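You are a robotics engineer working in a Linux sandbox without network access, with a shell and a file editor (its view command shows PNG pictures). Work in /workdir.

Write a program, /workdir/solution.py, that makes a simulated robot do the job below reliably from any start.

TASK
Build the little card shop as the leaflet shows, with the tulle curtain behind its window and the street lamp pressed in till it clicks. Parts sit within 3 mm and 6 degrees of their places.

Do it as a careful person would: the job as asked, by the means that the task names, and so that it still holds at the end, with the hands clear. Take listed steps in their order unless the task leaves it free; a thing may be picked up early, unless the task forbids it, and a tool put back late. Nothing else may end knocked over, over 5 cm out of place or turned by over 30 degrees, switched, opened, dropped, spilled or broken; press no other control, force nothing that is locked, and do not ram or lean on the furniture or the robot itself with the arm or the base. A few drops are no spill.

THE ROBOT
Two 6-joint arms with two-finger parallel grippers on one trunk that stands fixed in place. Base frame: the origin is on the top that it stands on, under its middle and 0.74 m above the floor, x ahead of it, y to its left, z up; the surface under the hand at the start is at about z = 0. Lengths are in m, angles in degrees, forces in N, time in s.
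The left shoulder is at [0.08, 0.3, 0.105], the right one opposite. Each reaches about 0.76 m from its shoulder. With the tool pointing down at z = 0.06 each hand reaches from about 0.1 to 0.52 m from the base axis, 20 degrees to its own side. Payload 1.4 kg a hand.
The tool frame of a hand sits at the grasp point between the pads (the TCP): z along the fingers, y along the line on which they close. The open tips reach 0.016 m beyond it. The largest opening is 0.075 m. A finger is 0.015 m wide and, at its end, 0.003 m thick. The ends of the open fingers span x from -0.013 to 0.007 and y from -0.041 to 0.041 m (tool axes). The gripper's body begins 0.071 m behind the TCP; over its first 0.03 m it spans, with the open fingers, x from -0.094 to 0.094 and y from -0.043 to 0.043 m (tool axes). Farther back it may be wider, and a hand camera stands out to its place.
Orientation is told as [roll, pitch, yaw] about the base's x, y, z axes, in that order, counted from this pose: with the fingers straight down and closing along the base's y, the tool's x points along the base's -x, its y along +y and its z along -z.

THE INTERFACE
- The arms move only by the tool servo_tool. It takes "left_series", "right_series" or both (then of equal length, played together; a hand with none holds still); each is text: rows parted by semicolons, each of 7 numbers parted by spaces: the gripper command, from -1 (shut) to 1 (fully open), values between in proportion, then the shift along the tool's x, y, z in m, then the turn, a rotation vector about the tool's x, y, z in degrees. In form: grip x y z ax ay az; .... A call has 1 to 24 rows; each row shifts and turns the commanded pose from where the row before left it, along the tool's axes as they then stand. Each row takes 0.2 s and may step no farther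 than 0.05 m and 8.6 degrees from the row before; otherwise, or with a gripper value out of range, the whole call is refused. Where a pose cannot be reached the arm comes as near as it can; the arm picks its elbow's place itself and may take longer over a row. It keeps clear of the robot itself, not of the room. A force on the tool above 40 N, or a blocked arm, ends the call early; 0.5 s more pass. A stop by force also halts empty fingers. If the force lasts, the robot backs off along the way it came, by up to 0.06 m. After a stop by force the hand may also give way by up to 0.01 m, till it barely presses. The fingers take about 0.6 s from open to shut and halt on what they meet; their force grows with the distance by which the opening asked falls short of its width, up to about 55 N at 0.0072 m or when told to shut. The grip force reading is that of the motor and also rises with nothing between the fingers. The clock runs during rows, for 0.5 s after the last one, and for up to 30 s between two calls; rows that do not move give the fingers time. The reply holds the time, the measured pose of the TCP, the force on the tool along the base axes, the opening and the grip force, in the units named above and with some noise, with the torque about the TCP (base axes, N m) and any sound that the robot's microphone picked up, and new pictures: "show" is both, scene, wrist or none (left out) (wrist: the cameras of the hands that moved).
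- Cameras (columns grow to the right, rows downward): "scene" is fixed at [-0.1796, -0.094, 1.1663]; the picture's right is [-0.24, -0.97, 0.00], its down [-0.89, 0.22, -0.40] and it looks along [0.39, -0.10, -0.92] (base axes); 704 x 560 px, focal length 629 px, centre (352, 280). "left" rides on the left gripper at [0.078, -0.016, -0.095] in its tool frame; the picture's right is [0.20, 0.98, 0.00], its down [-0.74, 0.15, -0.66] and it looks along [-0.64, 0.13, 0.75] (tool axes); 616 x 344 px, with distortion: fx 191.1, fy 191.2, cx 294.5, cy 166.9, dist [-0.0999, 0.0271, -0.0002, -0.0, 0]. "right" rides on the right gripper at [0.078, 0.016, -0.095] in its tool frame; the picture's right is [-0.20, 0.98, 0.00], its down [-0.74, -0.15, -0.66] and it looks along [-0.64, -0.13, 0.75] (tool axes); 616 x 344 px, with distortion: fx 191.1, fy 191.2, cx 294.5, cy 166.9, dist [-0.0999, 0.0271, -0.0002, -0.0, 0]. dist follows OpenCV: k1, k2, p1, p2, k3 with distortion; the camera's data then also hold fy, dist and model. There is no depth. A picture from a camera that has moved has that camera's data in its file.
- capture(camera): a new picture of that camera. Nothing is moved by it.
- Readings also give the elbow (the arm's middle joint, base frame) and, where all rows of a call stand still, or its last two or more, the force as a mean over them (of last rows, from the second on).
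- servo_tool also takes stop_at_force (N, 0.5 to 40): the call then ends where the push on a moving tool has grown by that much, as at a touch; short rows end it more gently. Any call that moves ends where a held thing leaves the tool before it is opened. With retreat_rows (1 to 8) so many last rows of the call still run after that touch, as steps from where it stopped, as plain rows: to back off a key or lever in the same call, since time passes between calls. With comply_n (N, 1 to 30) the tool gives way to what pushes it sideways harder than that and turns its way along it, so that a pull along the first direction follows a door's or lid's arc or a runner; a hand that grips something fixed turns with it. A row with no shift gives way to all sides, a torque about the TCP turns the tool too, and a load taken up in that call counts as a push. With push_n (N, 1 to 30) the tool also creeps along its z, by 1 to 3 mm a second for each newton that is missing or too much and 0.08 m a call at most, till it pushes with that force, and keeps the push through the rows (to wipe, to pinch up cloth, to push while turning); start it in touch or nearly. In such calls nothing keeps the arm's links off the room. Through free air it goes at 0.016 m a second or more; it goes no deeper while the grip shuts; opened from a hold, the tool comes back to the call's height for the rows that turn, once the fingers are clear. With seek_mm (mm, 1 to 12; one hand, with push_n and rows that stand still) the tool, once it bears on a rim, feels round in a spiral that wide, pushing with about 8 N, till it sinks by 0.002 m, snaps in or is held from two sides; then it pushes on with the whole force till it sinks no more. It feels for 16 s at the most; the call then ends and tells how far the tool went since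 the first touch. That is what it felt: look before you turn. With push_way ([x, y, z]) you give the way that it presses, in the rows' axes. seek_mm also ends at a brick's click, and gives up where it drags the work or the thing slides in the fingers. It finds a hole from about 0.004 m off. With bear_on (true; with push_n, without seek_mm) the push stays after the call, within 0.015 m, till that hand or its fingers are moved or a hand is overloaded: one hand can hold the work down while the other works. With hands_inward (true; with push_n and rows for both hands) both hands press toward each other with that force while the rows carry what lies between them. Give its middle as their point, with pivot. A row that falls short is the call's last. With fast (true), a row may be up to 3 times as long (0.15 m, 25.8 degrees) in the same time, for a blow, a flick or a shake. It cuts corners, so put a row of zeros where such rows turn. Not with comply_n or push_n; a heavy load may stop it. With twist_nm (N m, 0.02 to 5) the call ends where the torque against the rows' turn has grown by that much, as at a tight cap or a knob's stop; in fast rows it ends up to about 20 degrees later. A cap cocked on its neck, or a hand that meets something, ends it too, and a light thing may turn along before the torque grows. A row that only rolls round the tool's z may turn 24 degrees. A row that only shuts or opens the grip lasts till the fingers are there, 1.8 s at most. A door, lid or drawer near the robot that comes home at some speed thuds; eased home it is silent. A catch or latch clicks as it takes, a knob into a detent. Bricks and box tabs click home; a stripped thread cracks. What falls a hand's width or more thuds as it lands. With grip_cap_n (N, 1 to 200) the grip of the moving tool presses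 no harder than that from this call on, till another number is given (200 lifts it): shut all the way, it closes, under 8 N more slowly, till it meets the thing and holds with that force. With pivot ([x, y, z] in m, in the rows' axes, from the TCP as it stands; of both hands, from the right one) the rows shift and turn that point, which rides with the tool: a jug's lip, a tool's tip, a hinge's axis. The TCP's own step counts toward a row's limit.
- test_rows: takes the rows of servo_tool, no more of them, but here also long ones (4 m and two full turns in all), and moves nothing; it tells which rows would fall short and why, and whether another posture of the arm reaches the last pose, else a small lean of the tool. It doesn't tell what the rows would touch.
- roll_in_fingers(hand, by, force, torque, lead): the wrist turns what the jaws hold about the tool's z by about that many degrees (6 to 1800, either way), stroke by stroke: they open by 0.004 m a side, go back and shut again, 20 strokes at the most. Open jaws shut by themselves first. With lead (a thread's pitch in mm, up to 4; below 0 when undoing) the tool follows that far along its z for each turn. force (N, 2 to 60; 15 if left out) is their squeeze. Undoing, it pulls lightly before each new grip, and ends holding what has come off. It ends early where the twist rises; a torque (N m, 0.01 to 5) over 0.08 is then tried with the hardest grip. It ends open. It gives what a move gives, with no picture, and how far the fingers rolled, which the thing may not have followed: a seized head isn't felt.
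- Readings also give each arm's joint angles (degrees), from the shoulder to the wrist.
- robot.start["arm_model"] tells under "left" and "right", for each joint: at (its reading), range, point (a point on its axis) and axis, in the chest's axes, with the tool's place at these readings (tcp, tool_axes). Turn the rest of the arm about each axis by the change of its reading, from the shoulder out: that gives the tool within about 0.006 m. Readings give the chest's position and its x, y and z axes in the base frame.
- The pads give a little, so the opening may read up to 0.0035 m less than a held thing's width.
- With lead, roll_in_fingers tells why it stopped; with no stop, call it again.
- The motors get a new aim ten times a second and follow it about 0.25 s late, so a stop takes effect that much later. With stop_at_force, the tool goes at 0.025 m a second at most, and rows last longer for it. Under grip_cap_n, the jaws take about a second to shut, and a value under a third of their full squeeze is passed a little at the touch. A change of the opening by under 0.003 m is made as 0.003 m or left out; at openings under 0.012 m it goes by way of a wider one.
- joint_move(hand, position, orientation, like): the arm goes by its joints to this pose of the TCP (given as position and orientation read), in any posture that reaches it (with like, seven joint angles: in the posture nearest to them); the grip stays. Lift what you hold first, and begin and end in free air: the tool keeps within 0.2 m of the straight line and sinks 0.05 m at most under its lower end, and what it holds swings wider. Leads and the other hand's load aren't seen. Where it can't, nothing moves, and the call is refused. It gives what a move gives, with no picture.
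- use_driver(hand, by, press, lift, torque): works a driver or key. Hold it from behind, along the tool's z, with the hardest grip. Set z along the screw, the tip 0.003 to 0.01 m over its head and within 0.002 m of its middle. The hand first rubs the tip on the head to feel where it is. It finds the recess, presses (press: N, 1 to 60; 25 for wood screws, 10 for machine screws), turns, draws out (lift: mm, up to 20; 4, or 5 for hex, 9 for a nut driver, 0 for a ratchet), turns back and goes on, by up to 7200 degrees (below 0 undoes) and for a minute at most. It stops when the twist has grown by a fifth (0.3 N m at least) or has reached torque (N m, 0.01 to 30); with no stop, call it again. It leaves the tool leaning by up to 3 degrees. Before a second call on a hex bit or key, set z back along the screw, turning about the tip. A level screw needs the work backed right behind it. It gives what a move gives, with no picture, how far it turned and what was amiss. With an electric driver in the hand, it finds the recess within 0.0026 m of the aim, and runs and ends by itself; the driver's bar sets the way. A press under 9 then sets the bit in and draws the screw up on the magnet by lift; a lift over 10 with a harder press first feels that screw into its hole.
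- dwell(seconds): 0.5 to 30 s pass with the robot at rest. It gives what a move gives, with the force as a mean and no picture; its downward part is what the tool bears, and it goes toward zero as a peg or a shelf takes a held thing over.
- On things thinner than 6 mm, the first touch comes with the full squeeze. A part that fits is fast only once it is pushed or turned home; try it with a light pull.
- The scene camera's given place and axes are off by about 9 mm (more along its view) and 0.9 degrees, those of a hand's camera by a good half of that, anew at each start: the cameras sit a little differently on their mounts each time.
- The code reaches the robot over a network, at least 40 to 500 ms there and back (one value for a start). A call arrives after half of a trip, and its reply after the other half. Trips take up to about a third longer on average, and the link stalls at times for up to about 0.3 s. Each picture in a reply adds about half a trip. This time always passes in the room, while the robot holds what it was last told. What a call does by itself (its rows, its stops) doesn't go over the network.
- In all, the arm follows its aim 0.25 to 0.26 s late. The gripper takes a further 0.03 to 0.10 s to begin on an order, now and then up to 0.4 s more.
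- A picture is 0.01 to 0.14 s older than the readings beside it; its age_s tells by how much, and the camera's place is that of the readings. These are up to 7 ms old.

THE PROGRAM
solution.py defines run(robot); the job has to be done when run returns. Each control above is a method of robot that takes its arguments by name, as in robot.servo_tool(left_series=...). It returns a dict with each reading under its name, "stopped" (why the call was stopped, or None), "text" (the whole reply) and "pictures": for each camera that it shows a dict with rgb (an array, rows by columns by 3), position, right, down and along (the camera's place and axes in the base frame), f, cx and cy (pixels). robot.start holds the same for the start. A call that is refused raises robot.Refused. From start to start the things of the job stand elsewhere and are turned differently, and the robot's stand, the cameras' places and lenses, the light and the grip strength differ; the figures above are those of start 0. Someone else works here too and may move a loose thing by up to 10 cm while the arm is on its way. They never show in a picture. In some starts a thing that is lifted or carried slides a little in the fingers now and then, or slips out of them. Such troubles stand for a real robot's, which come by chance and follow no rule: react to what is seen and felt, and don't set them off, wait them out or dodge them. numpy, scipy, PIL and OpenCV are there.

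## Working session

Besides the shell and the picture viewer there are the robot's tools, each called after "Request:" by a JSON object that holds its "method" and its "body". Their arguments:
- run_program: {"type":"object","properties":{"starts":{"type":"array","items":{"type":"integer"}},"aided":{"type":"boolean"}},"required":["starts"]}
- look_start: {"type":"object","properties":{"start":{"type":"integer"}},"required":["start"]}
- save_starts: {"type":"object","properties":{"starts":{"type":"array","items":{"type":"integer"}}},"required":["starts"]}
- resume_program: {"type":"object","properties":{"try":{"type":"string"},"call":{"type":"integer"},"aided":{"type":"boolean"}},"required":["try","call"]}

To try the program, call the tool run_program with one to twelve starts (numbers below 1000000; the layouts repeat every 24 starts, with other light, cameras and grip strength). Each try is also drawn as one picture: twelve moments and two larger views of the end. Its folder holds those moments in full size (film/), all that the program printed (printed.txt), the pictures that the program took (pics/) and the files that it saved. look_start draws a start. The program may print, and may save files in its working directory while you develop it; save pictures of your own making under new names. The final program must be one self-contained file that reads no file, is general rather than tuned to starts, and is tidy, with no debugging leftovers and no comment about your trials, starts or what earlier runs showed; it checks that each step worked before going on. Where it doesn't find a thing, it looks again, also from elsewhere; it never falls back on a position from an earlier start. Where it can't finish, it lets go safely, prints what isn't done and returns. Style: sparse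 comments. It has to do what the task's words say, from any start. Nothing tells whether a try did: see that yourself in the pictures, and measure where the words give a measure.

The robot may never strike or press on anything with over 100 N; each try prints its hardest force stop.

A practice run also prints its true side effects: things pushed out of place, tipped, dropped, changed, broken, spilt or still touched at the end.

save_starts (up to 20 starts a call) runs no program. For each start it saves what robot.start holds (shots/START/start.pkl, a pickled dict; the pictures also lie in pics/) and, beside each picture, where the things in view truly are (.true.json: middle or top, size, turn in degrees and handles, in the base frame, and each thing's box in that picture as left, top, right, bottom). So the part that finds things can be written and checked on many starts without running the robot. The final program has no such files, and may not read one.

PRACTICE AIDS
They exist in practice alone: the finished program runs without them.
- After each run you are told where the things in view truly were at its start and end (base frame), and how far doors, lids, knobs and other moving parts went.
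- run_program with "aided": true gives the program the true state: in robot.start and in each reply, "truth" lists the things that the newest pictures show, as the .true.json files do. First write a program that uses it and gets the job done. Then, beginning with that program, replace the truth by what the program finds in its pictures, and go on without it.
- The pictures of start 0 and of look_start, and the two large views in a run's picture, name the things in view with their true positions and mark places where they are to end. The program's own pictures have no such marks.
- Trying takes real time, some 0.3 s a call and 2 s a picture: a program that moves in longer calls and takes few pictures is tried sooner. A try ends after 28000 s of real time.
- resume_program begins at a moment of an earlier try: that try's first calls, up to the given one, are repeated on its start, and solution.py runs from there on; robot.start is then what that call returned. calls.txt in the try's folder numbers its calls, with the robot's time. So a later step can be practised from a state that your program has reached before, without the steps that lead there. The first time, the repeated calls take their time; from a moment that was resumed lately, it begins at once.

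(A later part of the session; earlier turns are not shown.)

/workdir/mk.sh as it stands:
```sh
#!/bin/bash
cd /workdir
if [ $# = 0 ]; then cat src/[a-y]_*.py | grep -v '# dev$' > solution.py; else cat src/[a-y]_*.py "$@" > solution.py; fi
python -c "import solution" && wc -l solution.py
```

```bash
cd /workdir && cat src/g_arm.py | grep -v '# dev$'
```

```text
# ---------------------------------------------------------------- motion

LAG = np.array([.2, .45, .42, .27, .4, .33])
FOLDED = np.array([0, 10, 70, 80, 90, 0.])
MOST_SAG = np.array([.6, 2, 3, 1.5, .6, .6])
STIFFNESS = np.array([80, 80, 80, 40, 10, 10.])
SIDESTEPS = np.vstack([(0, 0)] + [circle(r, 0, sides=10)[:, :2] for r in (7, 15, 25, 36)])


class Trouble(Exception):
    """A step did not go as it should."""


class NoWay(Trouble):
    """A motion could not be planned."""


class Astray(Trouble):
    def __init__(self, thing):
        super().__init__(f'the {thing.name} is not where it was')
        self.thing = thing


def servo_rows(path, opening):
    poses = MOTORS.pose(path)
    return ['%.4f %.6f %.6f %.6f %.4f %.4f %.4f' % (min(opening / 37.5 - 1, 1), *v[:3] / 1000, *v[3:])
            for v in vector(inv(poses[:-1]) @ poses[1:])]


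class Arm:
    """The right arm; q is what its motors read and aim what they were last told.

    clicked tells whether the lamp has been heard to snap in, and not to pop out since.
    """

    def __init__(self, robot):
        self.robot, self.model, self.clicked = robot, Kinematics(USUAL), False
        self.note(robot.start)
        self.aim, self.opening = self.q, self.gap
        self.sag, self.in_step = np.array([0, .45, -.5, .2, 0, 0]), False

    def note(self, reply):
        roll, pitch, yaw = reply['right_orientation']
        self.q = MOTORS.joints(shift(*np.asarray(reply['right_position']) * 1000) @ turn('z', yaw)
                               @ turn('y', pitch) @ turn('x', roll) @ DOWN)
        self.gap, self.reply = max(reply['right_finger_gap'] * 1000, 0), reply
        for sound in re.findall(r'\b(snap|click|pop)', reply.get('text', '')):
            self.clicked = sound != 'pop'

    @property
    def pose(self):
        return self.model.pose(self.q)

    def send(self, path, **options):
        """Plays joint angles as rows, with more rows between those far apart; tells whether all were reached."""
        aims, reached = [self.aim], True
        for q in np.reshape(path, (-1, 6)):
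            step = vector(inv(MOTORS.pose(aims[-1])) @ MOTORS.pose(q))
            size = max(np.linalg.norm(step[:3]) / 32, np.linalg.norm(step[3:]) / 7,
                       np.abs(q - aims[-1]).max() / 8)
            aims.extend(np.linspace(aims[-1], q, int(size) + 2)[1:])
        rows = servo_rows(aims, self.opening)
        for i in range(0, len(rows), 24):
            self.note(self.robot.servo_tool(right_series=';'.join(rows[i:i + 24]), **options))
            if self.reply['stopped']:
                self.aim, self.in_step = self.q, False
                row = re.search(r'row (\d+).*left the tool', self.reply['stopped'])
                if row and self.opening:
                    # Open fingers that only leant on a thing have lost nothing.
                    return self.send(aims[i + int(row[1]):], **options)
                raise Trouble(self.reply['stopped'])
            reached &= 'out of reach' not in self.reply['text']
        self.aim, self.in_step = (aims[-1], self.in_step) if reached else (self.q - self.sag, False)
        return reached

    def go(self, path, free=True, **options):
        """Follows a path, allowing for each joint's sag and friction; in free air it learns the sag."""
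        path = np.reshape(path, (-1, 6))
        steps = np.diff(np.vstack([self.q, path]), axis=0)
        if self.send(path - self.sag + LAG * np.clip(steps / .12, -1, 1), **options) and free:
            self.learn(self.q - path[-1], .6 * (np.abs(steps[-1]) > .4))
        if free and np.linalg.norm(self.pose[:3, 3] - self.model.pose(path[-1])[:3, 3]) > 18:
            self.in_step = False
            raise Trouble('the hand did not get where it was sent')

    def falls_short(self, route, way, margin):
        """Asks the robot whether its own body comes within a margin of barring a way at the end of a route."""
        route, hands = route[np.linspace(0, len(route) - 1, 10).astype(int)], self.model.pose(way[-14:])
        hands[:, :2, 3] += margin * unit(BASE[:2] - hands[:, :2, 3])
        rows = servo_rows(np.vstack([self.aim, route, self.model.joints(hands) - self.sag]), self.opening)
        text = self.robot.test_rows(right_series=';'.join(rows))['text']
        return any(int(row) > len(route) for row in re.findall(r'\d+', text.split('(')[0]))

    def learn(self, error, gain):
        """Adds to the sag, but not what a nearly straight elbow makes of a tiny error in reach."""
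        straight = np.clip((60 - self.q[2]) / 20, 0, 1)
        error = error - straight * error[2] * np.array([0, -.5, 1, -.5, 0, 0])
        self.sag = np.clip(self.sag + gain * error, -MOST_SAG, MOST_SAG)

    def nudge(self, step):
        """Moves some joints by a little, each with a run-up, while friction holds the others."""
        q, moved = self.q + step, step != 0
        rest = np.where(moved, q - self.sag, self.aim)
        self.send(rest + moved * (LAG * np.c_[[-1, -1, 1, 1, 0]] - np.c_[[.5, .5, 0, 0, 0]]))
        self.learn(self.q - q, .4 * moved)

    def ease(self):
        """Takes the strain off the joints."""
        self.send(self.q - self.sag)

    def dip(self, angle):
        """Turns the shoulder alone, which lowers or raises the hand along a known arc."""
        aim = np.tile(self.aim, (3, 1))
        aim[:, 1] = self.q[1] - self.sag[1] + np.sign(angle) * LAG[1] + angle * np.array([.4, .8, 1])
        self.send(aim)

    def press(self, point, force):
        """Bears straight down with a force at a frame fixed to the tool."""
        down = -(self.pose @ point)[2, :3]
        turns = np.degrees(np.degrees(force * down @ self.model.jacobian(self.q, point)[:3] / 1000) / STIFFNESS)
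        self.send(np.linspace(self.aim, self.q - self.sag + turns + LAG * np.clip(turns, -1, 1), 4)[1:])

    def set_aim(self):
        """Ties the servo's aim, which creeps over many rows, to a known pose; for free air only."""
        aim = self.q - self.sag
        T = MOTORS.pose(aim)
        angles = Rotation.from_matrix((T @ DOWN)[:3, :3]).as_euler('xyz', degrees=True)
        with contextlib.suppress(self.robot.Refused):
            self.note(self.robot.joint_move(hand='right', position=(T[:3, 3] / 1000).tolist(),
                                            orientation=angles.tolist(), like=self.reply['right_joint angles']))
            self.aim, self.in_step = aim, True

    def fingers(self, opening):
        self.opening = opening
        self.send(self.aim, grip_cap_n=200)

    def slacken(self):
        """Holds on with hardly any force."""
        self.send([self.aim] * 4, grip_cap_n=1)

    def look(self):
        return View(self.robot.capture(camera='right')['pictures']['right'], self.gap, self.model)


def within_reach(model, hands, pivots, most):
    """Leans poses outward about the pivots by as little as the joints allow.

    Gives the joint angles (NaN where no lean will do) and the lean.
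    """
    angles = np.arange(0, most + .1, .4)
    wrist = (hands @ inv(WRIST_TO_TCP))[..., :3, 3] - BASE
    hinge = shift(*np.moveaxis(pivots, -1, 0)) @ turn('z', np.degrees(np.arctan2(wrist[..., 1], wrist[..., 0])))
    q = model.joints(hinge[..., None, :, :] @ turn('y', -angles) @ (inv(hinge) @ hands)[..., None, :, :])
    ok = model.room(q) > 1
    first = ok.argmax(-1)
    q = np.take_along_axis(q, first[..., None, None], -2)[..., 0, :]
    return np.where(ok.any(-1)[..., None], q, np.nan), angles[first]


def straight(a, b, step=8.):
    """Poses from a (left out) to b."""
    v = vector(inv(a) @ b)
    n = int(max(np.linalg.norm(v[:3]) / step, np.linalg.norm(v[3:]) / step * 2)) + 1
    return a @ frame(np.linspace(0, 1, n + 1)[1:, None] * v)


class Space:
    """Knows what stands in the way of the hand and its load."""

    def __init__(self, model, obstacles, gap, load=None):
        self.model, self.obstacles = model, obstacles + [(ROOM, np.eye(4))]
        self.bodies = [(hand_shape(round(gap)), np.eye(4)), (CAMERA, np.eye(4))] + ([load] if load else [])
        self.corners = np.vstack([apply(T, shape.corners) for shape, T in self.bodies])

    def height(self, hands):
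        return apply(hands, self.corners)[..., 2].min(-1)

    def from_foot(self, q):
        """How far the hand is from the arm's foot, and its camera from the upper arm."""
        shoulder, *_, hands = MOTORS.links(q)
        x, y, _ = apply(inv(shoulder) @ hands, [(75, 20, -126)])[:, 0].T
        return np.min([np.hypot(x - 22, y) - 29] + [separation(shape, hands @ T, [(ARM_FOOT, EYE)])
                                                    for shape, T in self.bodies if shape is not CAMERA], 0)

    def clearance(self, q):
        q = np.reshape(q, (-1, 6))
        shoulder, elbow, forearm, hands = self.model.links(q)
        out = [separation(shape, hands @ T, self.obstacles) for shape, T in self.bodies] + [self.from_foot(q)]
        bones = np.concatenate([apply(shoulder, grid([0], [0], range(100, 265, 40))),
                                apply(elbow, grid(range(0, 245, 40), [0], [50])),
                                forearm[:, None, :3, 3]], 1)
        out += [shape.distance(apply(inv(T), bones), 65).min(1) - 35 for shape, T in self.obstacles]
        return np.min(out, 0)

    def clearance_between(self, a, b):
        """The least clearance on each of the ways from joint angles a to b."""
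        return self.clearance(np.linspace(a, b, 5)[1:]).reshape(4, -1).min(0)

    def column(self, q, ceiling):
        """Joint angles that lift the hand from q till all of it is over the ceiling.

        It steps aside where the joints or the arm's foot do not let it go straight up.
        """
        path, T = [q], self.model.pose(q)
        foot = self.corners[apply(T, self.corners)[:, 2].argmin()]
        while self.height(T) < ceiling:
            ways = shift(*SIDESTEPS.T, min(15, ceiling + 1 - self.height(T))) @ T
            q, lean = within_reach(self.model, ways, apply(ways, [foot])[:, 0], 10)
            k = np.flatnonzero(np.isfinite(q).all(1))
            if not len(k) or len(path) > 20:
                raise NoWay('no way up for the hand')
            if k[0] or lean[0] > 3 or self.from_foot(q[:1])[0] < 30:
                cost = ((SIDESTEPS[k] ** 2).sum(1) / 200 + lean[k] / 3 - self.from_foot(q[k]) / 4
                        + 20 * np.exp(-self.clearance_between(path[-1], q[k]) / 2.5))
                k = k[cost.argsort()]
            path.append(q[k[0]])
            T = self.model.pose(path[-1])

    def route(self, a, b, ceiling):
        """Joint angles from a to b, with the forearm raised so as to pass over everything."""
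        need = min(self.clearance([a, b]).min(), 25) - 1
        floor = min(self.height(self.model.pose([a, b])).min(), ceiling) - 1
        direct = np.linspace(a, b, int(np.abs(b - a).max() / 6) + 2)
        bow = (np.sin(np.linspace(0, np.pi, len(direct)))[:, None] ** .6).round(6)
        paths = [direct - bow * [0, shoulder, elbow - shoulder * .7, 0, 0, 0]
                 for elbow, shoulder in sorted(grid(range(0, 41, 4), range(0, 31, 10)).tolist(), key=sum)]
        high = [np.r_[q[0], FOLDED[1:5], q[5]] for q in (a, b)]
        paths.append(np.vstack([np.linspace(*leg, 12) for leg in zip([a] + high, high + [b])]))
        for q in paths:
            if (self.model.room(q[1:]).min() > min(self.model.room(a), 0)
                    and self.height(self.model.pose(q)).min() > floor and self.clearance(q).min() > need):
                return q[1:]
        raise NoWay('no free way for the arm')
```

```bash
cd /workdir && cat src/i_bench.py | grep -v '# dev$'
```

```text
# ---------------------------------------------------------------- the work place

def spread_out(q, count):
    """Of many joint angles, a few that differ as much as can be."""
    chosen = [0]
    for _ in range(count - 1):
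        apart = np.linalg.norm((q[:, None] - q[chosen]) * [1.5, 1, 1, 1, 1, .5], axis=2)
        chosen.append(apart.min(1).argmax())
    return list(q[chosen])


def enough(thing, support):
    """Tells whether an outline is supported well enough; the rack's and a fallen pot's show but poorly."""
    return support > (.3 if thing.shape is RACK or thing.shape is POT and thing.dropped else .39)


class Bench:
    """Keeps track of where things are, and moves the hand about between them."""

    def __init__(self, robot):
        self.arm, self.random = Arm(robot), np.random.default_rng(1)
        self.plinth, self.rack = Thing('plinth', PLINTH), Thing('rack', RACK)
        self.parts, self.load, self.margin = kit(self.plinth, self.rack), None, 45
        for part in self.parts:
            if part.slot:
                part.base, part.local = self.rack, part.slot.local

    def family(self, thing):
        """A thing and all that it carries, each with its pose in the thing's frame."""
        members = {thing: EYE}
        for part in self.parts:
            if part.base is thing:
                members.update({member: part.local @ T for member, T in self.family(part).items()})
        return members

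    def obstacles(self, *others):
        roots = [t for t in [self.plinth, self.rack] + self.parts if t.base is None and t.local is not None]
        return [(thing.shape, root.pose @ T) for root in roots for thing, T in self.family(root).items()
                if thing not in others]

    def space(self):
        load = self.load and (self.load.shape, self.load.local)
        return Space(self.arm.model, self.obstacles(), max(self.arm.gap, self.arm.opening), load)

    def ceiling(self):
        tops = [apply(T, shape.corners)[:, 2].max() for shape, T in self.obstacles()]
        return max([POST_TOP] + tops) + self.margin + 6 * bool(self.load)

    def rise(self):
        path = self.space().column(self.arm.q, self.ceiling())
        if len(path) > 1:
            self.arm.go(path[1:])
        if not self.arm.in_step:
            self.arm.set_aim()

    def travel(self, q):
        self.rise()
        self.arm.go(self.space().route(self.arm.q, q, self.ceiling()))

    def joints(self, hand, pivot):
        q, _ = within_reach(self.arm.model, hand, pivot, 12)
        if np.isnan(q).any():
            raise NoWay('out of reach')
        return q

    def way_down(self, hand, pivot):
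        """Joint angles from over the ceiling down to a pose of the hand."""
        return self.space().column(self.joints(hand, pivot), self.ceiling())[::-1]

    def viewpoints(self, target, near, far, slant=0, count=20000):
        """Joint angles, over the ceiling, from which the camera has a point well in view."""
        model, space, draw = self.arm.model, self.space(), lambda a, b: self.random.uniform(a, b, count)
        lean, wide = (20 + slant / 2, 1.2) if self.load else (40 + slant, .7 + slant / 60)
        cameras = turn('z', draw(-180, 180)) @ turn('x', draw(-lean, lean)) @ turn('y', draw(-lean, lean)) @ DOWN @ MOUNT
        sight = unit(np.c_[draw(-wide, wide), draw(-.5, -.2), np.ones(count)])
        sight *= draw(near, far)[:, None]
        rays = (cameras[:, :3, :3] @ sight[..., None])[..., 0]
        cameras[:, :3, 3] = target - rays
        hands = cameras @ inv(model.mount)
        k = (unit(rays)[:, 2] < slant / 100 - .6) & (from_base(hands) > 150) & (from_base(hands @ inv(WRIST_TO_TCP)) > 115)
        if self.load:
            mount = inv(self.load.local) @ model.mount
            k &= ~self.load.shape.hides(mount[:3, 3], apply(mount, sight), 25)
        seen = k.copy()
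        for shape, T in self.obstacles():
            spot = apply(inv(T), [target])
            if shape.distance(spot)[0] > 1:
                seen[seen] = ~shape.hides(spot[0], apply(inv(T), cameras[seen, :3, 3]), 0)
        q = model.joints(hands[seen if seen.sum() > k.sum() / 10 else k])
        q = q[(model.room(q) > 3) & (q[:, 0] < 50) & (q[:, 2] > 30)][:2000]
        q = q[space.height(model.pose(q)) > self.ceiling() + 8][:400]
        return q[space.clearance(q) > 25] if len(q) else q

    def tour(self, stops):
        """Takes a picture at each of the joint angles, the nearest first."""
        views = []
        while stops:
            with contextlib.suppress(NoWay):
                self.travel(stops.pop(np.abs(stops - self.arm.q).max(1).argmin()))
            views.append(self.arm.look())
        return views

    def watch(self, targets, near, far):
        """Takes a picture of each of the points, from a place that is not far to go to."""
        views = []
        for target in targets:
            q = self.viewpoints(target, near, far)
            if len(q):
                views += self.tour([q[np.abs(q - self.arm.q).max(1).argsort()[len(q) // 20]]])
        return views

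    def circle_round(self, target, count, near=170, far=300):
        """Takes pictures of a point from different sides."""
        for extra, slant in ((0, 0), (100, 0), (200, 30)):
            q = self.viewpoints(target, near, far + extra, slant)
            if len(q) > 20:
                break
        return self.tour(spread_out(q[np.abs(q - self.arm.q).max(1).argsort()] if len(q) else self.arm.q[None], count))

    def sweep(self):
        """Pictures of the whole work place."""
        rounds = [(r, a) for r, way in ((440, 1), (190, -1)) for a in [25, -8, -40, -72, -105][::way]]
        return self.watch([apply(shift(*BASE) @ turn('z', a), [(r, 0, 0)])[0] for r, a in rounds], 280, 340)

    def screens(self, view, *others):
        held = [(self.load.shape, view.hand @ self.load.local)] if self.load and self.load not in others else []
        return [view.fingers, (ARM_FOOT, EYE), (UPPER_ARM, view.shoulder)] + held + self.obstacles(*others)

    def sights(self, views, *others):
        return [(view, EYE, self.screens(view, *others)) for view in views]

    def floors(self, views):
        """Those of the pictures in which the plinth's floor can be read."""
        for view in views:
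            view.board = read_floor(view, [view.fingers])
        return [view for view in views if view.board]

    def calibrate(self, floors):
        """Looks at the plinth from all round and fits the arm to that; gives the pictures."""
        for _ in range(4):
            self.plinth.put(level(floors[-1].camera @ floors[-1].board[0], 0))
            views = self.circle_round(apply(self.plinth.pose, [(0, 25, FLOOR)])[0], 9)
            fresh = self.floors(views)
            for used in (floors + fresh, fresh) if len(fresh) > 5 else ():
                model, errors = calibrate(self.arm.model, used)
                if errors.max() < 4:
                    self.arm.model, self.margin = model, 14
                    used[-1].place(model)
                    self.plinth.put(level(used[-1].camera @ used[-1].board[0], 0))
                    return views
            floors = fresh or floors
        raise Trouble('the arm could not be calibrated')

    def survey(self):
        self.arm.opening, views, floors = 10, [], []
        for _ in range(3):
            if not floors:
                views = self.sweep()
                floors = self.floors(views)
        if not floors:
            raise Trouble('the plinth is nowhere to be seen')
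        views += self.calibrate(floors)
        for view in views:
            view.place(self.arm.model)
        loose = [self.rack] + [part for part in self.parts if not part.slot]
        for thing in sorted(loose, key=lambda thing: -thing.shape.high[0]):
            self.search(thing, views)
        for thing in loose + [self.plinth]:
            if thing.local is None or not self.confirm(thing):
                self.find(thing)
        self.arm.set_aim()

    def assembly(self, thing):
        """The shape and the coloured points of a thing with all that it carries."""
        family = self.family(thing)
        return (joined([(member.shape, T) for member, T in family.items()]),
                [(apply(T, [point])[0], colour) for member, T in family.items()
                 for point, colour in PAINT.get(member.shape, [])])

    def match(self, thing, T, views, reach, swing):
        """Fits a thing's outline near T; gives the pose and the support."""
        shape, sights = self.assembly(thing)[0], self.sights(views, *self.family(thing))
        sights.sort(key=lambda s: -len(s[0].outline(shape, T, s[2])[0]) / np.sum((s[0].camera - T)[:3, 3] ** 2))
        middle = apply(T, [thing.shape.middle])[0]
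        radius = np.abs(apply(T, shape.corners) - middle)[:, :2].max()
        swing = 0 if thing.round and not fallen(T) else swing
        ranges = span(reach, 1.5), span(reach, 1.5), 0, 0, 0, span(swing, min(100 / radius, 7.5))
        if thing.dropped:
            return fit(shape, T, sights[:6], ranges, (9, 9, .3, .3, .3, swing + .1), 1., inv(T) @ shift(*middle))
        play = 1 if thing.base is None else 4
        return fit(shape, level(T, T[2, 3]), sights[:6], ranges, (9, 9, .3 * play, .1 * play, .1 * play, swing + .1), 1.)

    def room_on_table(self, z, limit, *others):
        """For each cell of the table, how far the nearest thing is at a height."""
        taken = self.obstacles(*others) + [(ROOM, EYE), (ARM_FOOT, EYE)]
        return np.min([shape.distance(apply(inv(T), TABLE + [0, 0, z]), limit) for shape, T in taken], 0)

    def search(self, thing, views, near=None):
        """Looks for a thing by its colours and outline; tells whether it seems to be there.

        A dropped thing may lie in any way, on the table or on something flat.
        """
        (shape, paint), family, found = self.assembly(thing), self.family(thing), [(0, None, 0)]
        small = shape.high[0] < 25
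        for floor in (0, RACK_FLOOR, FLOOR) if thing.dropped else (0,):
            allowed = self.room_on_table(floor + 6, 10, *family) > 3
            if floor:
                allowed &= self.room_on_table(floor - 2, 10, *family) < 0
            if near is not None:
                allowed &= np.linalg.norm(TABLE[..., :2] - near[:2], axis=2) < 200
            for A in attitudes(thing.shape)[:None if thing.dropped else 1] if paint and allowed.any() else ():
                A, circuit = shift(z=floor) @ A, 360 if fallen(A) else 1 if thing.round else 360 / thing.turns
                peaks = colour_peaks([(apply(A, [point])[0], colour) for point, colour in paint], views,
                                     np.arange(0, circuit, 15 if small else 4), allowed, 3)
                if near is not None and thing is self.rack:
                    peaks.append((peaks[0][0], thing.pose))
                found += [(colour, *self.match(thing, T @ A, views, 7.5, 45 if small else 6))
                          for colour, T in peaks if colour > .2]
        for colour, T, _ in sorted(found[1:], key=lambda f: f[0] * f[2])[-2:]:
            middle = shift(*apply(T, [shape.middle])[0])
            found += [(colour, *self.match(thing, middle @ turn('z', yaw) @ inv(middle) @ T, views, 9, 30))
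                      for yaw in range(0, 360, 45) if fallen(T)]
        if thing.dropped:
            found[1:] = [f for f in found[1:] if separation(shape, f[1][None], self.obstacles(*family))[0] > -5]
        colour, T, support = max(found, key=lambda f: f[0] * f[2])
        if colour * support > .15:
            thing.put(T)
        return colour * support > .15

    def locate(self, thing, views, reach, swing):
        """Renews a thing's pose from pictures; tells whether it is there."""
        T, support = self.match(thing, thing.pose, views, reach, swing)
        if enough(thing, support):
            thing.put(T, thing.base)
        return enough(thing, support)

    def confirm(self, thing):
        """Looks closely at where a thing seems to be; tells whether it is there."""
        views = self.circle_round(thing.middle + [0, 0, 12], 4 if thing is self.rack or thing.dropped else 2, 150, 260)
        if thing.shape in (ROOF, RACK):
            thing.put(max((self.match(thing, thing.pose @ turn('z', a), views, 3, 2) for a in (0, 180)),
                          key=lambda f: f[1])[0])
        if thing.dropped:
            return self.make_out(thing, views)
        return self.locate(thing, views, 6, 4) and (thing is not self.plinth or self.track_plinth(views[-1]))

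    def make_out(self, part, views):
        """Settles how a dropped part lies, flat or askew, and which end is its top; tells whether it is there."""
        fits = [self.match(part, part.pose, views, 6, 9)]
        fits.append(fit_askew(part.shape, fits[0][0], self.sights(views, *self.family(part))))
        T, support = max(fits, key=lambda f: f[1])
        if part.shape in TOP_MARKS:
            marks, colour = TOP_MARKS[part.shape]
            fits = [self.match(part, U, views, 4.5, 0) for U in (T, T @ shift(z=part.shape.high[2]) @ ON_HEAD)]
            T, _ = max(fits, key=lambda f: f[1] + 3 * likeness(views, apply(f[0], marks), colour).mean() - on_head(f[0]) / 15)
        part.put(T)
        return enough(part, support)

    def find(self, thing):
        """Looks for a thing round where it last was, and then everywhere."""
        for n, near in enumerate(([] if thing.local is None else [thing.pose[:3, 3]] * 2) + [None] * 2):
            thing.dropped |= n > 0 and thing.shape in FALLEN
            views = self.sweep() if near is None else self.circle_round(near + [0, 0, 20], 4, 260, 360)
            if thing is self.plinth and any(self.track_plinth(view) for view in views[::-1]):
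                return
            if self.search(thing, views, near) and self.confirm(thing):
                return
        raise Trouble(f'the {thing.name} is nowhere to be seen')

    def read_plinth(self, view):
        """The plinth's pose from its floor, or None where that does not show."""
        view.board = read_floor(view, self.screens(view, self.plinth), self.plinth.pose)
        if view.board:
            T, cov = view.camera @ view.board[0], view.board[1]
            off = vector(inv(T) @ level(T, 0))[2:5]
            return T @ frame(cov[:, 2:5] @ np.linalg.solve(cov[2:5, 2:5] + np.diag([.5, .15, .15]) ** 2, off))

    def track_plinth(self, view):
        """Renews the plinth's pose from its floor, its outline or its walls; tells whether it was seen."""
        known, T, support = self.plinth.pose, self.read_plinth(view), 1
        if T is None or np.linalg.norm((T - known)[:3, 3]) > 5:
            fits = [align(PLINTH, U, self.sights([view], self.plinth), level(U, 0), (1, 1, .2, .05, .05, .4))
                    for U in (known, T) if U is not None]
            T, support = max(fits, key=lambda f: f[1])
        if support > .47:
            self.plinth.put(T)
        return support > .47 or self.match(self.plinth, known, [view], 1.5, 0)[1] > .39

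    def track(self, host, views):
        """Renews the pose of what a part stands in or goes into."""
        known = self.plinth.pose
        if host is self.plinth:
            seen = self.track_plinth(views[-1]) and np.abs(self.plinth.pose - known).max() < 20
        else:
            seen = host is None or self.locate(host, views, *(1.5, 0) if host is self.rack else (3, 2.5))
        if not seen:
            raise Astray(host.base or host)

    def stance(self, part, views):
        """The pose in which a part that has been set in shows in pictures, and the support for it."""
        racked = part.base is self.rack
        if part.shape in CARDS and not racked:
            # Wedging a card turns what it stands in.
            self.locate(part.base, views, *(1.5, 1) if part.base is self.plinth else (3, 2.5))
        sights, lean = self.sights(views, part), 12 * (racked or part.shape in CARDS)
        ranges = span(15 if racked else 1.5, 1.5), span(1.5, 1.5), 0, span(lean, 1), 0, 0
        T, support = fit(part.shape, part.pose, sights, ranges, (1 + 8 * racked, 1, .5, lean / 2 + .7, .7, 1), 1., shift(z=4))
        fits = [(T, support)]
        for side in (-1, 1) if lean and not racked else ():
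            poses = part.pose @ jams(part.shape, side)
            T = poses[score_poses(part.shape, part.pose, poses, sights, 1.).argmax()]
            T, support = align(part.shape, T, sights, T, (1, .5, .3, 1, .3, .5))
            fits.append((T, support - .05))
        return max(fits, key=lambda f: f[1])

    def examine(self, part):
        """Looks at a part that has been set in; gives its pose as seen, or None if it does not show there."""
        top, views = apply(part.pose, [(0, 0, part.shape.high[2] + 2)])[0], []
        host = self.rack if part.base is self.rack else self.plinth
        if np.linalg.norm((self.arm.pose[:3, 3] - top)[:2]) < 60:
            views.append(self.arm.look())
        if part.shape in CARDS or host is self.rack or not views:
            views += self.circle_round(top, 2, 150, 240)
        T, support = self.stance(part, views)
        if support < .43 or tilt_of(T) > 1.8 or np.abs(T - part.pose)[:3, 3].max() > 1.8:
            views += self.circle_round(top, 4, 150, 240)
            self.track(host, views)
            T, support = self.stance(part, views)
        colours = [likeness(views, apply(T, [point]), colour)[0] for point, colour in PAINT.get(part.shape, [])]
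        return T if support + .2 * np.mean(colours or [.5]) > .38 else None
```

```bash
cd /workdir && (sed -n '138,400p' src/j_build.py; cat src/k_job.py) | grep -v '# dev$'
```

```text
    def line_up(self):
        """Brings the part in the hand to just over its mouth."""
        def way():
            over = shift(z=self.site.depth + 10) @ self.site.pose
            return self.way_down(over @ inv(self.load.local), over[:3, 3])
        self.travel(way()[0])
        self.sight()
        self.arm.go(way())
        self.sight()

    def landing(self, part, point, target):
        """Where the shoulder alone would bring a frame fixed to the tool down to the level of a target.

        Gives the other joints' errors there, the same in mm, the shoulder's turn, and its turn per mm.
        """
        model, q = self.arm.model, self.arm.q.copy()
        J = model.jacobian(q, point)
        for _ in range(3):
            miss = vector(inv(target) @ model.pose(q) @ point)
            q[1] -= miss[2] / J[2, 1]
        J = model.jacobian(q, point)
        used = [0, 1, 3] if part.round else [0, 1, 3, 5]
        rows = [0, 1, 2, 5][:len(used)]
        error = np.zeros(6)
        error[used] = np.linalg.solve(J[rows][:, used], miss[rows])
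        error[1] = 0
        lever = np.hypot(J[0], J[1]) + np.abs(np.radians(J[5])) * part.shape.high[0]
        return error, np.abs(error) * lever, q[1] - self.arm.q[1], -1 / J[2, 1]

    def hover(self, part, point, target, height, free):
        """Goes to where a turn of the shoulder alone brings the point down by a height, to the target."""
        self.arm.ease()
        q = self.joints(target @ inv(point), target[:3, 3])
        self.arm.go(q - [0, height * self.landing(part, point, target)[3], 0, 0, 0, 0], free=free)
        self.arm.ease()

    def alight(self, part, point, target, beyond):
        """Takes fine aim from where the hand hovers, and lets it down."""
        for within in np.linspace(.3, .6, 8):
            error, size, *_ = self.landing(part, point, target)
            if size.max() < within:
                break
            self.arm.nudge(-error * (size >= within))
        *_, drop, per_mm = self.landing(part, point, target)
        self.arm.dip(drop + beyond * per_mm)

    def offset(self):
        """Where the part in the hand is against its seat."""
        return (self.load.pose - self.site.pose)[:3, 3]

    def lower(self, height, **options):
        """Moves the part in the hand straight to a height above its seat."""
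        x, y, now = self.offset()
        heights = np.linspace(now, height, int(abs(now - height) / 5) + 3)[1:]
        self.arm.go([self.carry_to(shift(x, y, h) @ self.site.pose) for h in heights], free=False, **options)

    def try_mouth(self, x, y, afresh):
        """Lets the part down at an offset from its mouth; gives how far it went in."""
        part, site = self.load, self.site
        mouth = shift(x, y, site.depth)
        if site.host is self.rack:
            # Its slots are long: only offsets across them count, and one corner can lead the way.
            mouth = shift(0, y + x / 2, site.depth) @ turn('y', 1.5)
        self.hover(part, part.local, site.pose @ mouth, 4, afresh)
        if afresh or part.round:
            self.sight()
        if part.round and tilt_of(part.pose) > 3:
            if tilt_of(self.grasp @ part.local) > 8:
                raise Trouble('it has turned in the fingers')
            self.hover(part, part.local, site.pose @ mouth, 4, afresh)
        self.alight(part, part.local, site.pose @ mouth, 4)
        self.lower(site.depth - 10)
        return site.depth - self.offset()[2]

    def enter(self):
        """Lowers the part into its mouth, feeling round for it where it is not met at once."""
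        part, site = self.load, self.site
        needed = {ROOF: 4.3, LAMP: 3.9}.get(part.shape, 5.2 if site.depth < 10 else 6.3)
        across = np.degrees(np.arctan2(-part.local[1, 0], part.local[1, 1]))
        for n, (x, y, _) in enumerate(apply(turn('z', across), np.c_[FEEL, np.zeros(len(FEEL))])):
            sunk = self.try_mouth(x, y, n % 3 == 0)
            if sunk > needed:
                return
            self.lower(site.depth + (14 if n < 2 else 4) + max(-sunk, 0))
            if n == 2 and sunk < -.5:
                part.local = part.local @ shift(z=sunk - 1.5)
                view = self.arm.look()
                self.imprint = Imprint(view, part.shape, part.local, self.screens(view, part))
        self.missing.append(site.host.base or site.host)
        raise Trouble('it would not go in')

    def wedge(self):
        """Twists a card in its loose slot till both its ends bear, so that it stays upright."""
        T, roll = self.load.pose, self.arm.q[5]
        self.twist = math.copysign(5, roll if abs(roll) > 105 else -self.twist)
        goal = T @ turn('z', self.twist - yaw_of(inv(self.site.pose) @ T))
        self.arm.go([self.carry_to(U) for U in straight(T, goal, 2)], free=False)
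        if abs(yaw_of(inv(self.site.pose) @ self.load.pose)) > 4.3:
            raise Trouble('it is not in its slot with both ends')

    def loosen(self, part):
        self.arm.ease()
        self.arm.ease()
        if part.slot:
            self.arm.slacken()
        self.arm.fingers(self.grip + 11)

    def click_in(self, lamp):
        """Presses the lamp home with the fingertips on its foot, as it would tip if pressed from higher up."""
        arm = self.arm
        point = inv(arm.pose) @ lamp.pose @ shift(z=-12)
        self.hover(lamp, point, lamp.pose, 4, True)
        self.alight(lamp, point, lamp.pose, 0)
        with contextlib.suppress(Trouble):
            arm.fingers(13)
            touch = shift(z=lamp.pose[2, 3] + 31 - arm.pose[2, 3]) @ arm.pose
            arm.go(arm.model.joints(straight(arm.pose, touch, 3)), free=False)
            for force in range(8, 39, 5):
                if not arm.clicked and np.linalg.norm((arm.pose @ point - lamp.pose)[:2, 3]) < 10:
                    arm.press(shift(z=15), force)
        self.loosen(lamp)
        if not arm.clicked:
            raise Trouble('it did not click')

    def settle(self):
        """Presses the part in the hand to the bottom of its seat and lets go of it."""
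        part, site = self.load, self.site
        if site.depth:
            self.arm.press(part.local, 6)
        if part.shape in CARDS and site.host is not self.rack:
            self.wedge()
        self.loosen(part)
        self.load, part.base, part.local = None, site.host, site.local
        if part.shape is LAMP and site.depth:
            self.click_in(part)
        part.seated, part.dropped = site.host is part.home.host, bool(fallen(site.local))
        part.settings += part.seated
        self.unchecked += [part] * bool(site.depth)
        self.shaken |= part.seated
        self.rise()
        self.arm.set_aim()

    def set_in(self):
        self.line_up()
        if self.site.depth:
            self.enter()
        if not 0 < self.site.depth < 10:
            self.lower(-3, stop_at_force=18)
        self.settle()


# ---------------------------------------------------------------- the whole job

NO_WAY = np.inf, None, None


class Builder(Handler):
    """Decides on each move, checks that it worked, and puts right what did not."""

    def __init__(self, robot):
        super().__init__(robot)
        self.hindrances, self.roomy = {}, False

    def make_room(self):
        """Slides the plinth a little by a post where the arm's foot would keep the hand from a socket."""
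        arm, steps = self.arm, SIDESTEPS[np.hypot(*SIDESTEPS.T) < 30]
        poses = shift(*steps.T) @ self.plinth.pose
        room = ARM_FOOT.distance(apply(poses, [outline.mean(0) for outline in SOCKETS]), 42.).min(1)
        best = (room + 10 * separation(PLINTH, poses, self.obstacles(self.plinth)).clip(max=4)).argmax()
        if room[best] < room[0] + 5:
            return
        post = max(self.plinth.pose @ shift(*np.transpose(POSTS), 70), key=from_base)
        hands = post @ turn('z', range(0, 360, 90)) @ DOWN
        hand = hands[np.nanargmin(np.abs(arm.model.joints(hands)[:, 5]))]
        arm.opening = 40
        way = self.way_down(hand, hand[:3, 3])
        self.travel(way[0])
        self.track(self.plinth, [arm.look()])
        with contextlib.suppress(Trouble):
            arm.go(way, stop_at_force=15)
            arm.fingers(0)
            pull = shift(*steps[best] + 10 * unit(steps[best])) @ arm.pose
            arm.go(arm.model.joints(straight(arm.pose, pull, 3)), free=False, stop_at_force=15)
        arm.ease()
        arm.fingers(40)
        self.rise()
        self.plinth.put(poses[best])
        self.find(self.plinth)

    def hindrance(self, part, pose, depth, grasp, play):
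        """The cost of getting to a part that sits so deep at a pose, with the fingers open by play, and away again."""
        arm, hand, breadth, around = self.arm, pose @ grasp, width(part, grasp), self.obstacles(part)
        # A part that has fallen may well lie against something.
        laden = Space(arm.model, around, breadth + max(play, 11), None if play and part.dropped else (part.shape, inv(grasp)))
        empty = Space(arm.model, around + [(part.shape, pose)], breadth + max(play, 11))
        try:
            for space, rise in ((laden, depth + 8), (empty, 0)):
                way = space.column(self.joints(shift(z=rise) @ hand, pose[:3, 3] + [0, 0, rise]), self.ceiling() + 12)
                if len(way) > 1 and space.clearance_between(way[:-1], way[1:]).min() < 1:
                    return np.inf
            route = empty.route(arm.q, way[-1], self.ceiling())
        except NoWay:
            return np.inf
        if from_base(hand) > 200:
            return 0
        if not self.load and abs(arm.opening - breadth - play) > 3:
            arm.fingers(breadth + play)
        costs = (cost for margin, cost in ((8, 0), (4, 3), (0, 8)) if not arm.falls_short(route, way[::-1], margin))
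        return next(costs, 20)

    def choose(self, part, start, depth, site):
        """The best (cost, grasp, site) for carrying a part from start to a site."""
        best = NO_WAY
        for cost, grasp, turned in rank_grasps(self.arm.model, self.obstacles(part), part, start, depth, site):
            for pose, deep, play in ((start, depth, part.play), (turned.pose, site.depth, 0)):
                key = *(pose @ grasp).round(2).ravel(), play
                if cost < best[0] and key not in self.hindrances:
                    self.hindrances[key] = self.hindrance(part, pose, deep, grasp, play)
                cost += self.hindrances.get(key, 0)
            if cost < best[0]:
                best = cost, grasp, turned
        return best

    def stations(self, part, slope=(0, 0, 0)):
        """Places at which a part can be set down for a new grasp; a slope favours one side of the table."""
        if part.slot:
            spots = sorted(grid(span(60, 15), span(112, 56), [RAIL_TOP]), key=lambda spot: math.dist(spot, part.slot.mouth))
            sites = [Site(self.rack, spot, part.slot.depth, turn('z', yaw))
                     for spot in spots for yaw in range(0, 360 // part.turns, 180)]
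            free = separation(part.shape, np.array([site.pose for site in sites]), self.obstacles(part, self.rack)) > 8
            return list(itertools.compress(sites, free))
        reach = np.linalg.norm(TABLE[..., :2] - BASE[:2], axis=2)
        room = self.room_on_table(3, part.shape.high[0] + 90, part) - part.shape.high[0]
        score = room - 10 * np.maximum(45 - room, 0) - (reach - 320) ** 2 / 400 + TABLE @ slope
        score[(TABLE[..., 1] < -720) | (TABLE[..., 1] > -100) | (TABLE[..., 0] < 80)] = -np.inf
        spot = TABLE.reshape(-1, 3)[score.argmax()]
        across = turn('z', np.angle(complex(*(spot - BASE)[:2]), deg=True) + 90)
        lying = [resting(part.shape, turn('y', 105))] if on_head(part.pose) else attitudes(part.shape)[1:]
        poses = [turn('z', yaw) for yaw in np.arange(0, 1 if part.round else 360 / part.turns, 45)]
        poses += [turn('z', yaw) @ A for A in lying if not on_head(A) for yaw in (0, 180, 90, 270)]
        return [Site(None, tuple(spot), 0, across @ A) for A in poses]

    def way_home(self, part, start, depth, stations, direct=True):
        """The first move, as (cost, grasp, site), of the best way home from start.

        Where the direct way is awkward, the part is set down at a station and gripped anew.
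        """
        best = self.choose(part, start, depth, part.home) if direct and not by_tips(start) else NO_WAY
        for n, station in enumerate(stations):
            if best[0] < 8 + n / 8 or fallen(station.pose) and (best[0] < 20 or not fallen(start)):
                break
            cost, grasp, site = self.choose(part, start, depth, station)
            if cost + 3 < best[0] and not on_head(start):
                further = [other for other in stations if fallen(station.pose) and not fallen(other.pose)]
                cost += self.way_home(part, station.pose, station.depth, further)[0]
            if cost + 3 < best[0]:
                best = cost + 3, grasp, site
        return best

    def plan(self, part, away):
        self.hindrances = {}
        for slope in np.c_[[0, .3, .5, .5, .8]] * self.random.normal(size=(5, 3)):
            cost, grasp, site = self.way_home(part, part.pose, part.depth, self.stations(part, slope), not away)
            if site:
                return grasp, site
        raise NoWay('no grasp will do')

    def refuge(self, *preferred):
        """The best place for the part in the hand, as it is held: a preferred site or else a station."""
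        part, grasp = self.load, inv(self.load.local)
        stations = [site.turned(angle) for site in self.stations(part) if not fallen(site.local)
                    for angle in np.arange(0, 360, 360 / part.turns)]
        for sites in (preferred, stations):
            costs = [site_cost(self.arm.model, self.obstacles(), part, site.pose, grasp[None], site.depth + 4, 11)[0]
                     for site in sites]
            for k in np.argsort(costs + self.random.uniform(0, 1, len(costs))):
                if np.isfinite(costs[k]) and not self.hindrance(part, sites[k].pose, sites[k].depth, grasp, 0):
                    return sites[k]
        return self.site

    def fetch(self, part, away=False):
        """Picks a part up; a card that only leans in its place is set upright there."""
        grasp, self.site = self.plan(part, away)
        if part.shape is ROOF and self.site.host:
            over = shift(z=30) @ self.site.pose
            self.travel(self.way_down(over @ grasp, over[:3, 3])[0])
            self.track(self.plinth, [self.arm.look()])
        depth, self.grasp = part.depth, grasp
        here = part.home.turned(yaw_of(inv(part.home.pose) @ part.pose))
        if part.shape in CARDS and not away and np.abs(here.pose - part.pose).max() < .1:
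            self.site = here
            self.close_on(part, grasp, self.straddle)
            self.settle()
        else:
            self.close_on(part, grasp, self.reach_for)
            self.lift(depth)

    def covers(self, part):
        """The parts that have been set in after a part and keep the hand from it."""
        later = self.parts[self.parts.index(part) + 1:]
        return [other for other in later if other.seated and other.shape in (FRONT_WALL, ROOF, CHIMNEY, SIGN)]

    def inspect(self, part):
        """Checks that a part stands upright where it was set; if not, notes how it stands."""
        seen = part.pose if part.shape is LAMP and self.arm.clicked else self.examine(part)
        if seen is None:
            return self.lose(part)
        off, height = vector(inv(part.pose) @ seen), part.shape.high[2]
        if part.slot:
            part.sway = apply(frame(off), [(0, 0, height)])[0, 1]
        # A card that leans at all is not wedged fast and will topple in time.
        strict = part.shape in CARDS and part.settings < 10 and not self.covers(part)
        leans = strict and np.degrees(abs(part.sway) / height) > (3.2 if part.shape is SIGN else 2.1)
        if part.base is self.rack:
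            part.put(part.pose @ shift(off[0]), self.rack)
        elif leans or tilt_of(seen) > 6 or np.abs(off[:3]).max() > 3:
            print(f'The {part.name} does not stand right; it is taken again.')
            part.seated, part.bias = False, np.clip(part.bias - .5 * np.sign(part.sway), -1.5, 1.5)
            if part.shape not in CARDS or np.abs(off[[0, 2, 4]]).max() > 3:
                part.put(part.pose @ frame(off * [1, 0, 1, 0, 1, 0]) if part.slot else seen, part.base)

    def lose(self, part):
        part.put(level(part.pose, 0))
        part.seated, part.dropped = False, True
        self.missing.append(part)

    def slipped(self, part):
        """A part that slips out right over its slot or socket has most likely fallen into it."""
        self.load = None
        for site in (self.site, self.origin):
            if site.host and np.linalg.norm((part.pose - site.pose)[:2, 3]) < 12:
                part.base, part.local = site.host, site.local
                part.seated = site is self.site and site.host is part.home.host and part.shape is not POT
                return self.unchecked.append(part)
        self.lose(part)

    def recover(self, trouble):
        """Gets the hand clear after trouble, and looks for what has gone astray."""
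        arm, part = self.arm, self.load
        self.shaken = True
        arm.ease()
        if part and arm.gap < self.grip / 2:
            self.slipped(part)
        if not self.load and arm.opening == 0:
            arm.fingers(arm.gap + 11)
        if self.load and np.linalg.norm(self.offset()[:2]) < 12 and self.offset()[2] < self.site.depth:
            self.lower(self.site.depth + 6)
        self.rise()
        self.look_for_missing()
        if self.load:
            self.site = self.refuge(self.site) if isinstance(trouble, Astray) else self.refuge()

    def look_for_missing(self):
        while self.missing:
            self.find(self.missing[-1])
            self.roomy &= self.missing[-1] is not self.plinth
            self.missing = [thing for thing in self.missing if thing is not self.missing[-1]]

    def advance(self, part):
        """Takes the next step with a part."""
        if self.missing:
            self.look_for_missing()
        elif self.load:
            self.set_in()
        elif self.unchecked:
            self.inspect(part)
            self.unchecked.remove(part)
        elif self.shaken and part.shape in (FRONT_WALL, ROOF):
            self.unchecked, self.shaken = [card for card in self.parts if card.seated and card.shape in CARDS], False
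        elif not self.roomy and not any(other.seated and other.slot for other in self.parts):
            self.roomy = True
            self.make_room()
        elif self.covers(part):
            self.fetch(self.covers(part)[-1], away=True)
        else:
            self.fetch(part)

    def due(self):
        """The part to be worked on next, or None when all is done."""
        for part in self.parts:
            part.seated &= part.shape is not LAMP or self.arm.clicked
        return next(filter(None, [self.load, *self.unchecked, *(part for part in self.parts if not part.seated)]), None)

    def work(self, due):
        """Works on the parts that due() names, and deals with trouble a few times for each."""
        troubles, pending = [], None
        for _ in range(250):
            part = due()
            if not part:
                return
            try:
                if pending:
                    self.recover(pending)
                    pending = None
                else:
                    self.grasp = self.grasp if self.load else None
                    self.advance(part)
            except Trouble as trouble:
                print(f'Trouble with the {part.name}: {trouble}.')
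                troubles, pending = troubles + [part], trouble
                if isinstance(trouble, Astray):
                    self.missing.append(trouble.thing)
                if self.grasp is not None:
                    part.failures.append(self.grasp)
                if troubles.count(part) > 9:
                    break
        raise Trouble(f'the {part.name} could not be set in')

    def review(self):
        """Steps back and looks at the finished shop from its front."""
        views = self.circle_round(apply(self.plinth.pose, [(0, -26, 72)])[0], 2, 240, 340)
        if not self.locate(self.plinth, views, 4.5, 2):
            raise Trouble('the shop does not look as it should')

    def let_go(self):
        """Sets down what the hand still holds, and gets the hand clear."""
        if self.load:
            self.missing = []
            with contextlib.suppress(Trouble):
                self.recover(None)
                self.work(lambda: self.load)
        if self.load:
            with contextlib.suppress(Trouble):
                self.arm.go([self.carry_to(shift(z=-h) @ self.load.pose) for h in np.arange(4, self.load.pose[2, 3] + 6, 4)],
                            free=False, stop_at_force=6)
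            self.arm.fingers(self.grip + 11)
            self.load = None
        self.rise()


def run(robot):
    builder = Builder(robot)
    try:
        builder.survey()
        builder.work(builder.due)
        builder.review()
        print('The shop is built.')
    except Exception as trouble:
        print(f'Stopping: {trouble}.')
        builder.let_go()
    undone = [part.name for part in builder.parts if not part.seated or part in builder.unchecked]
    if undone:
        print(f'Not done: {", ".join(undone)}.')
```

```bash
cd /workdir && ./mk.sh && grep -n -i -E "# dev|truth|open\(|pickle|debug|start [0-9]|print\(" solution.py; python -m pyflakes solution.py 2>/dev/null | head; cp solution.py /tmp/solution_run069.py; md5sum solution.py
```

```text
2157 solution.py
1615:        self.imprint, self.unseen = Imprint(view, part.shape, shown, screens), support < .35
1633:            part.local, self.imprint = shown, Imprint(view, part.shape, shown, screens)
1801:                self.imprint = Imprint(view, part.shape, part.local, self.screens(view, part))
2030:            print(f'The {part.name} does not stand right; it is taken again.')
2112:                print(f'Trouble with the {part.name}: {trouble}.')
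2150:        print('The shop is built.')
2152:        print(f'Stopping: {trouble}.')
2157:        print(f'Not done: {", ".join(undone)}.')
656524294471fd38c3a71aae7a31437d  solution.py
```

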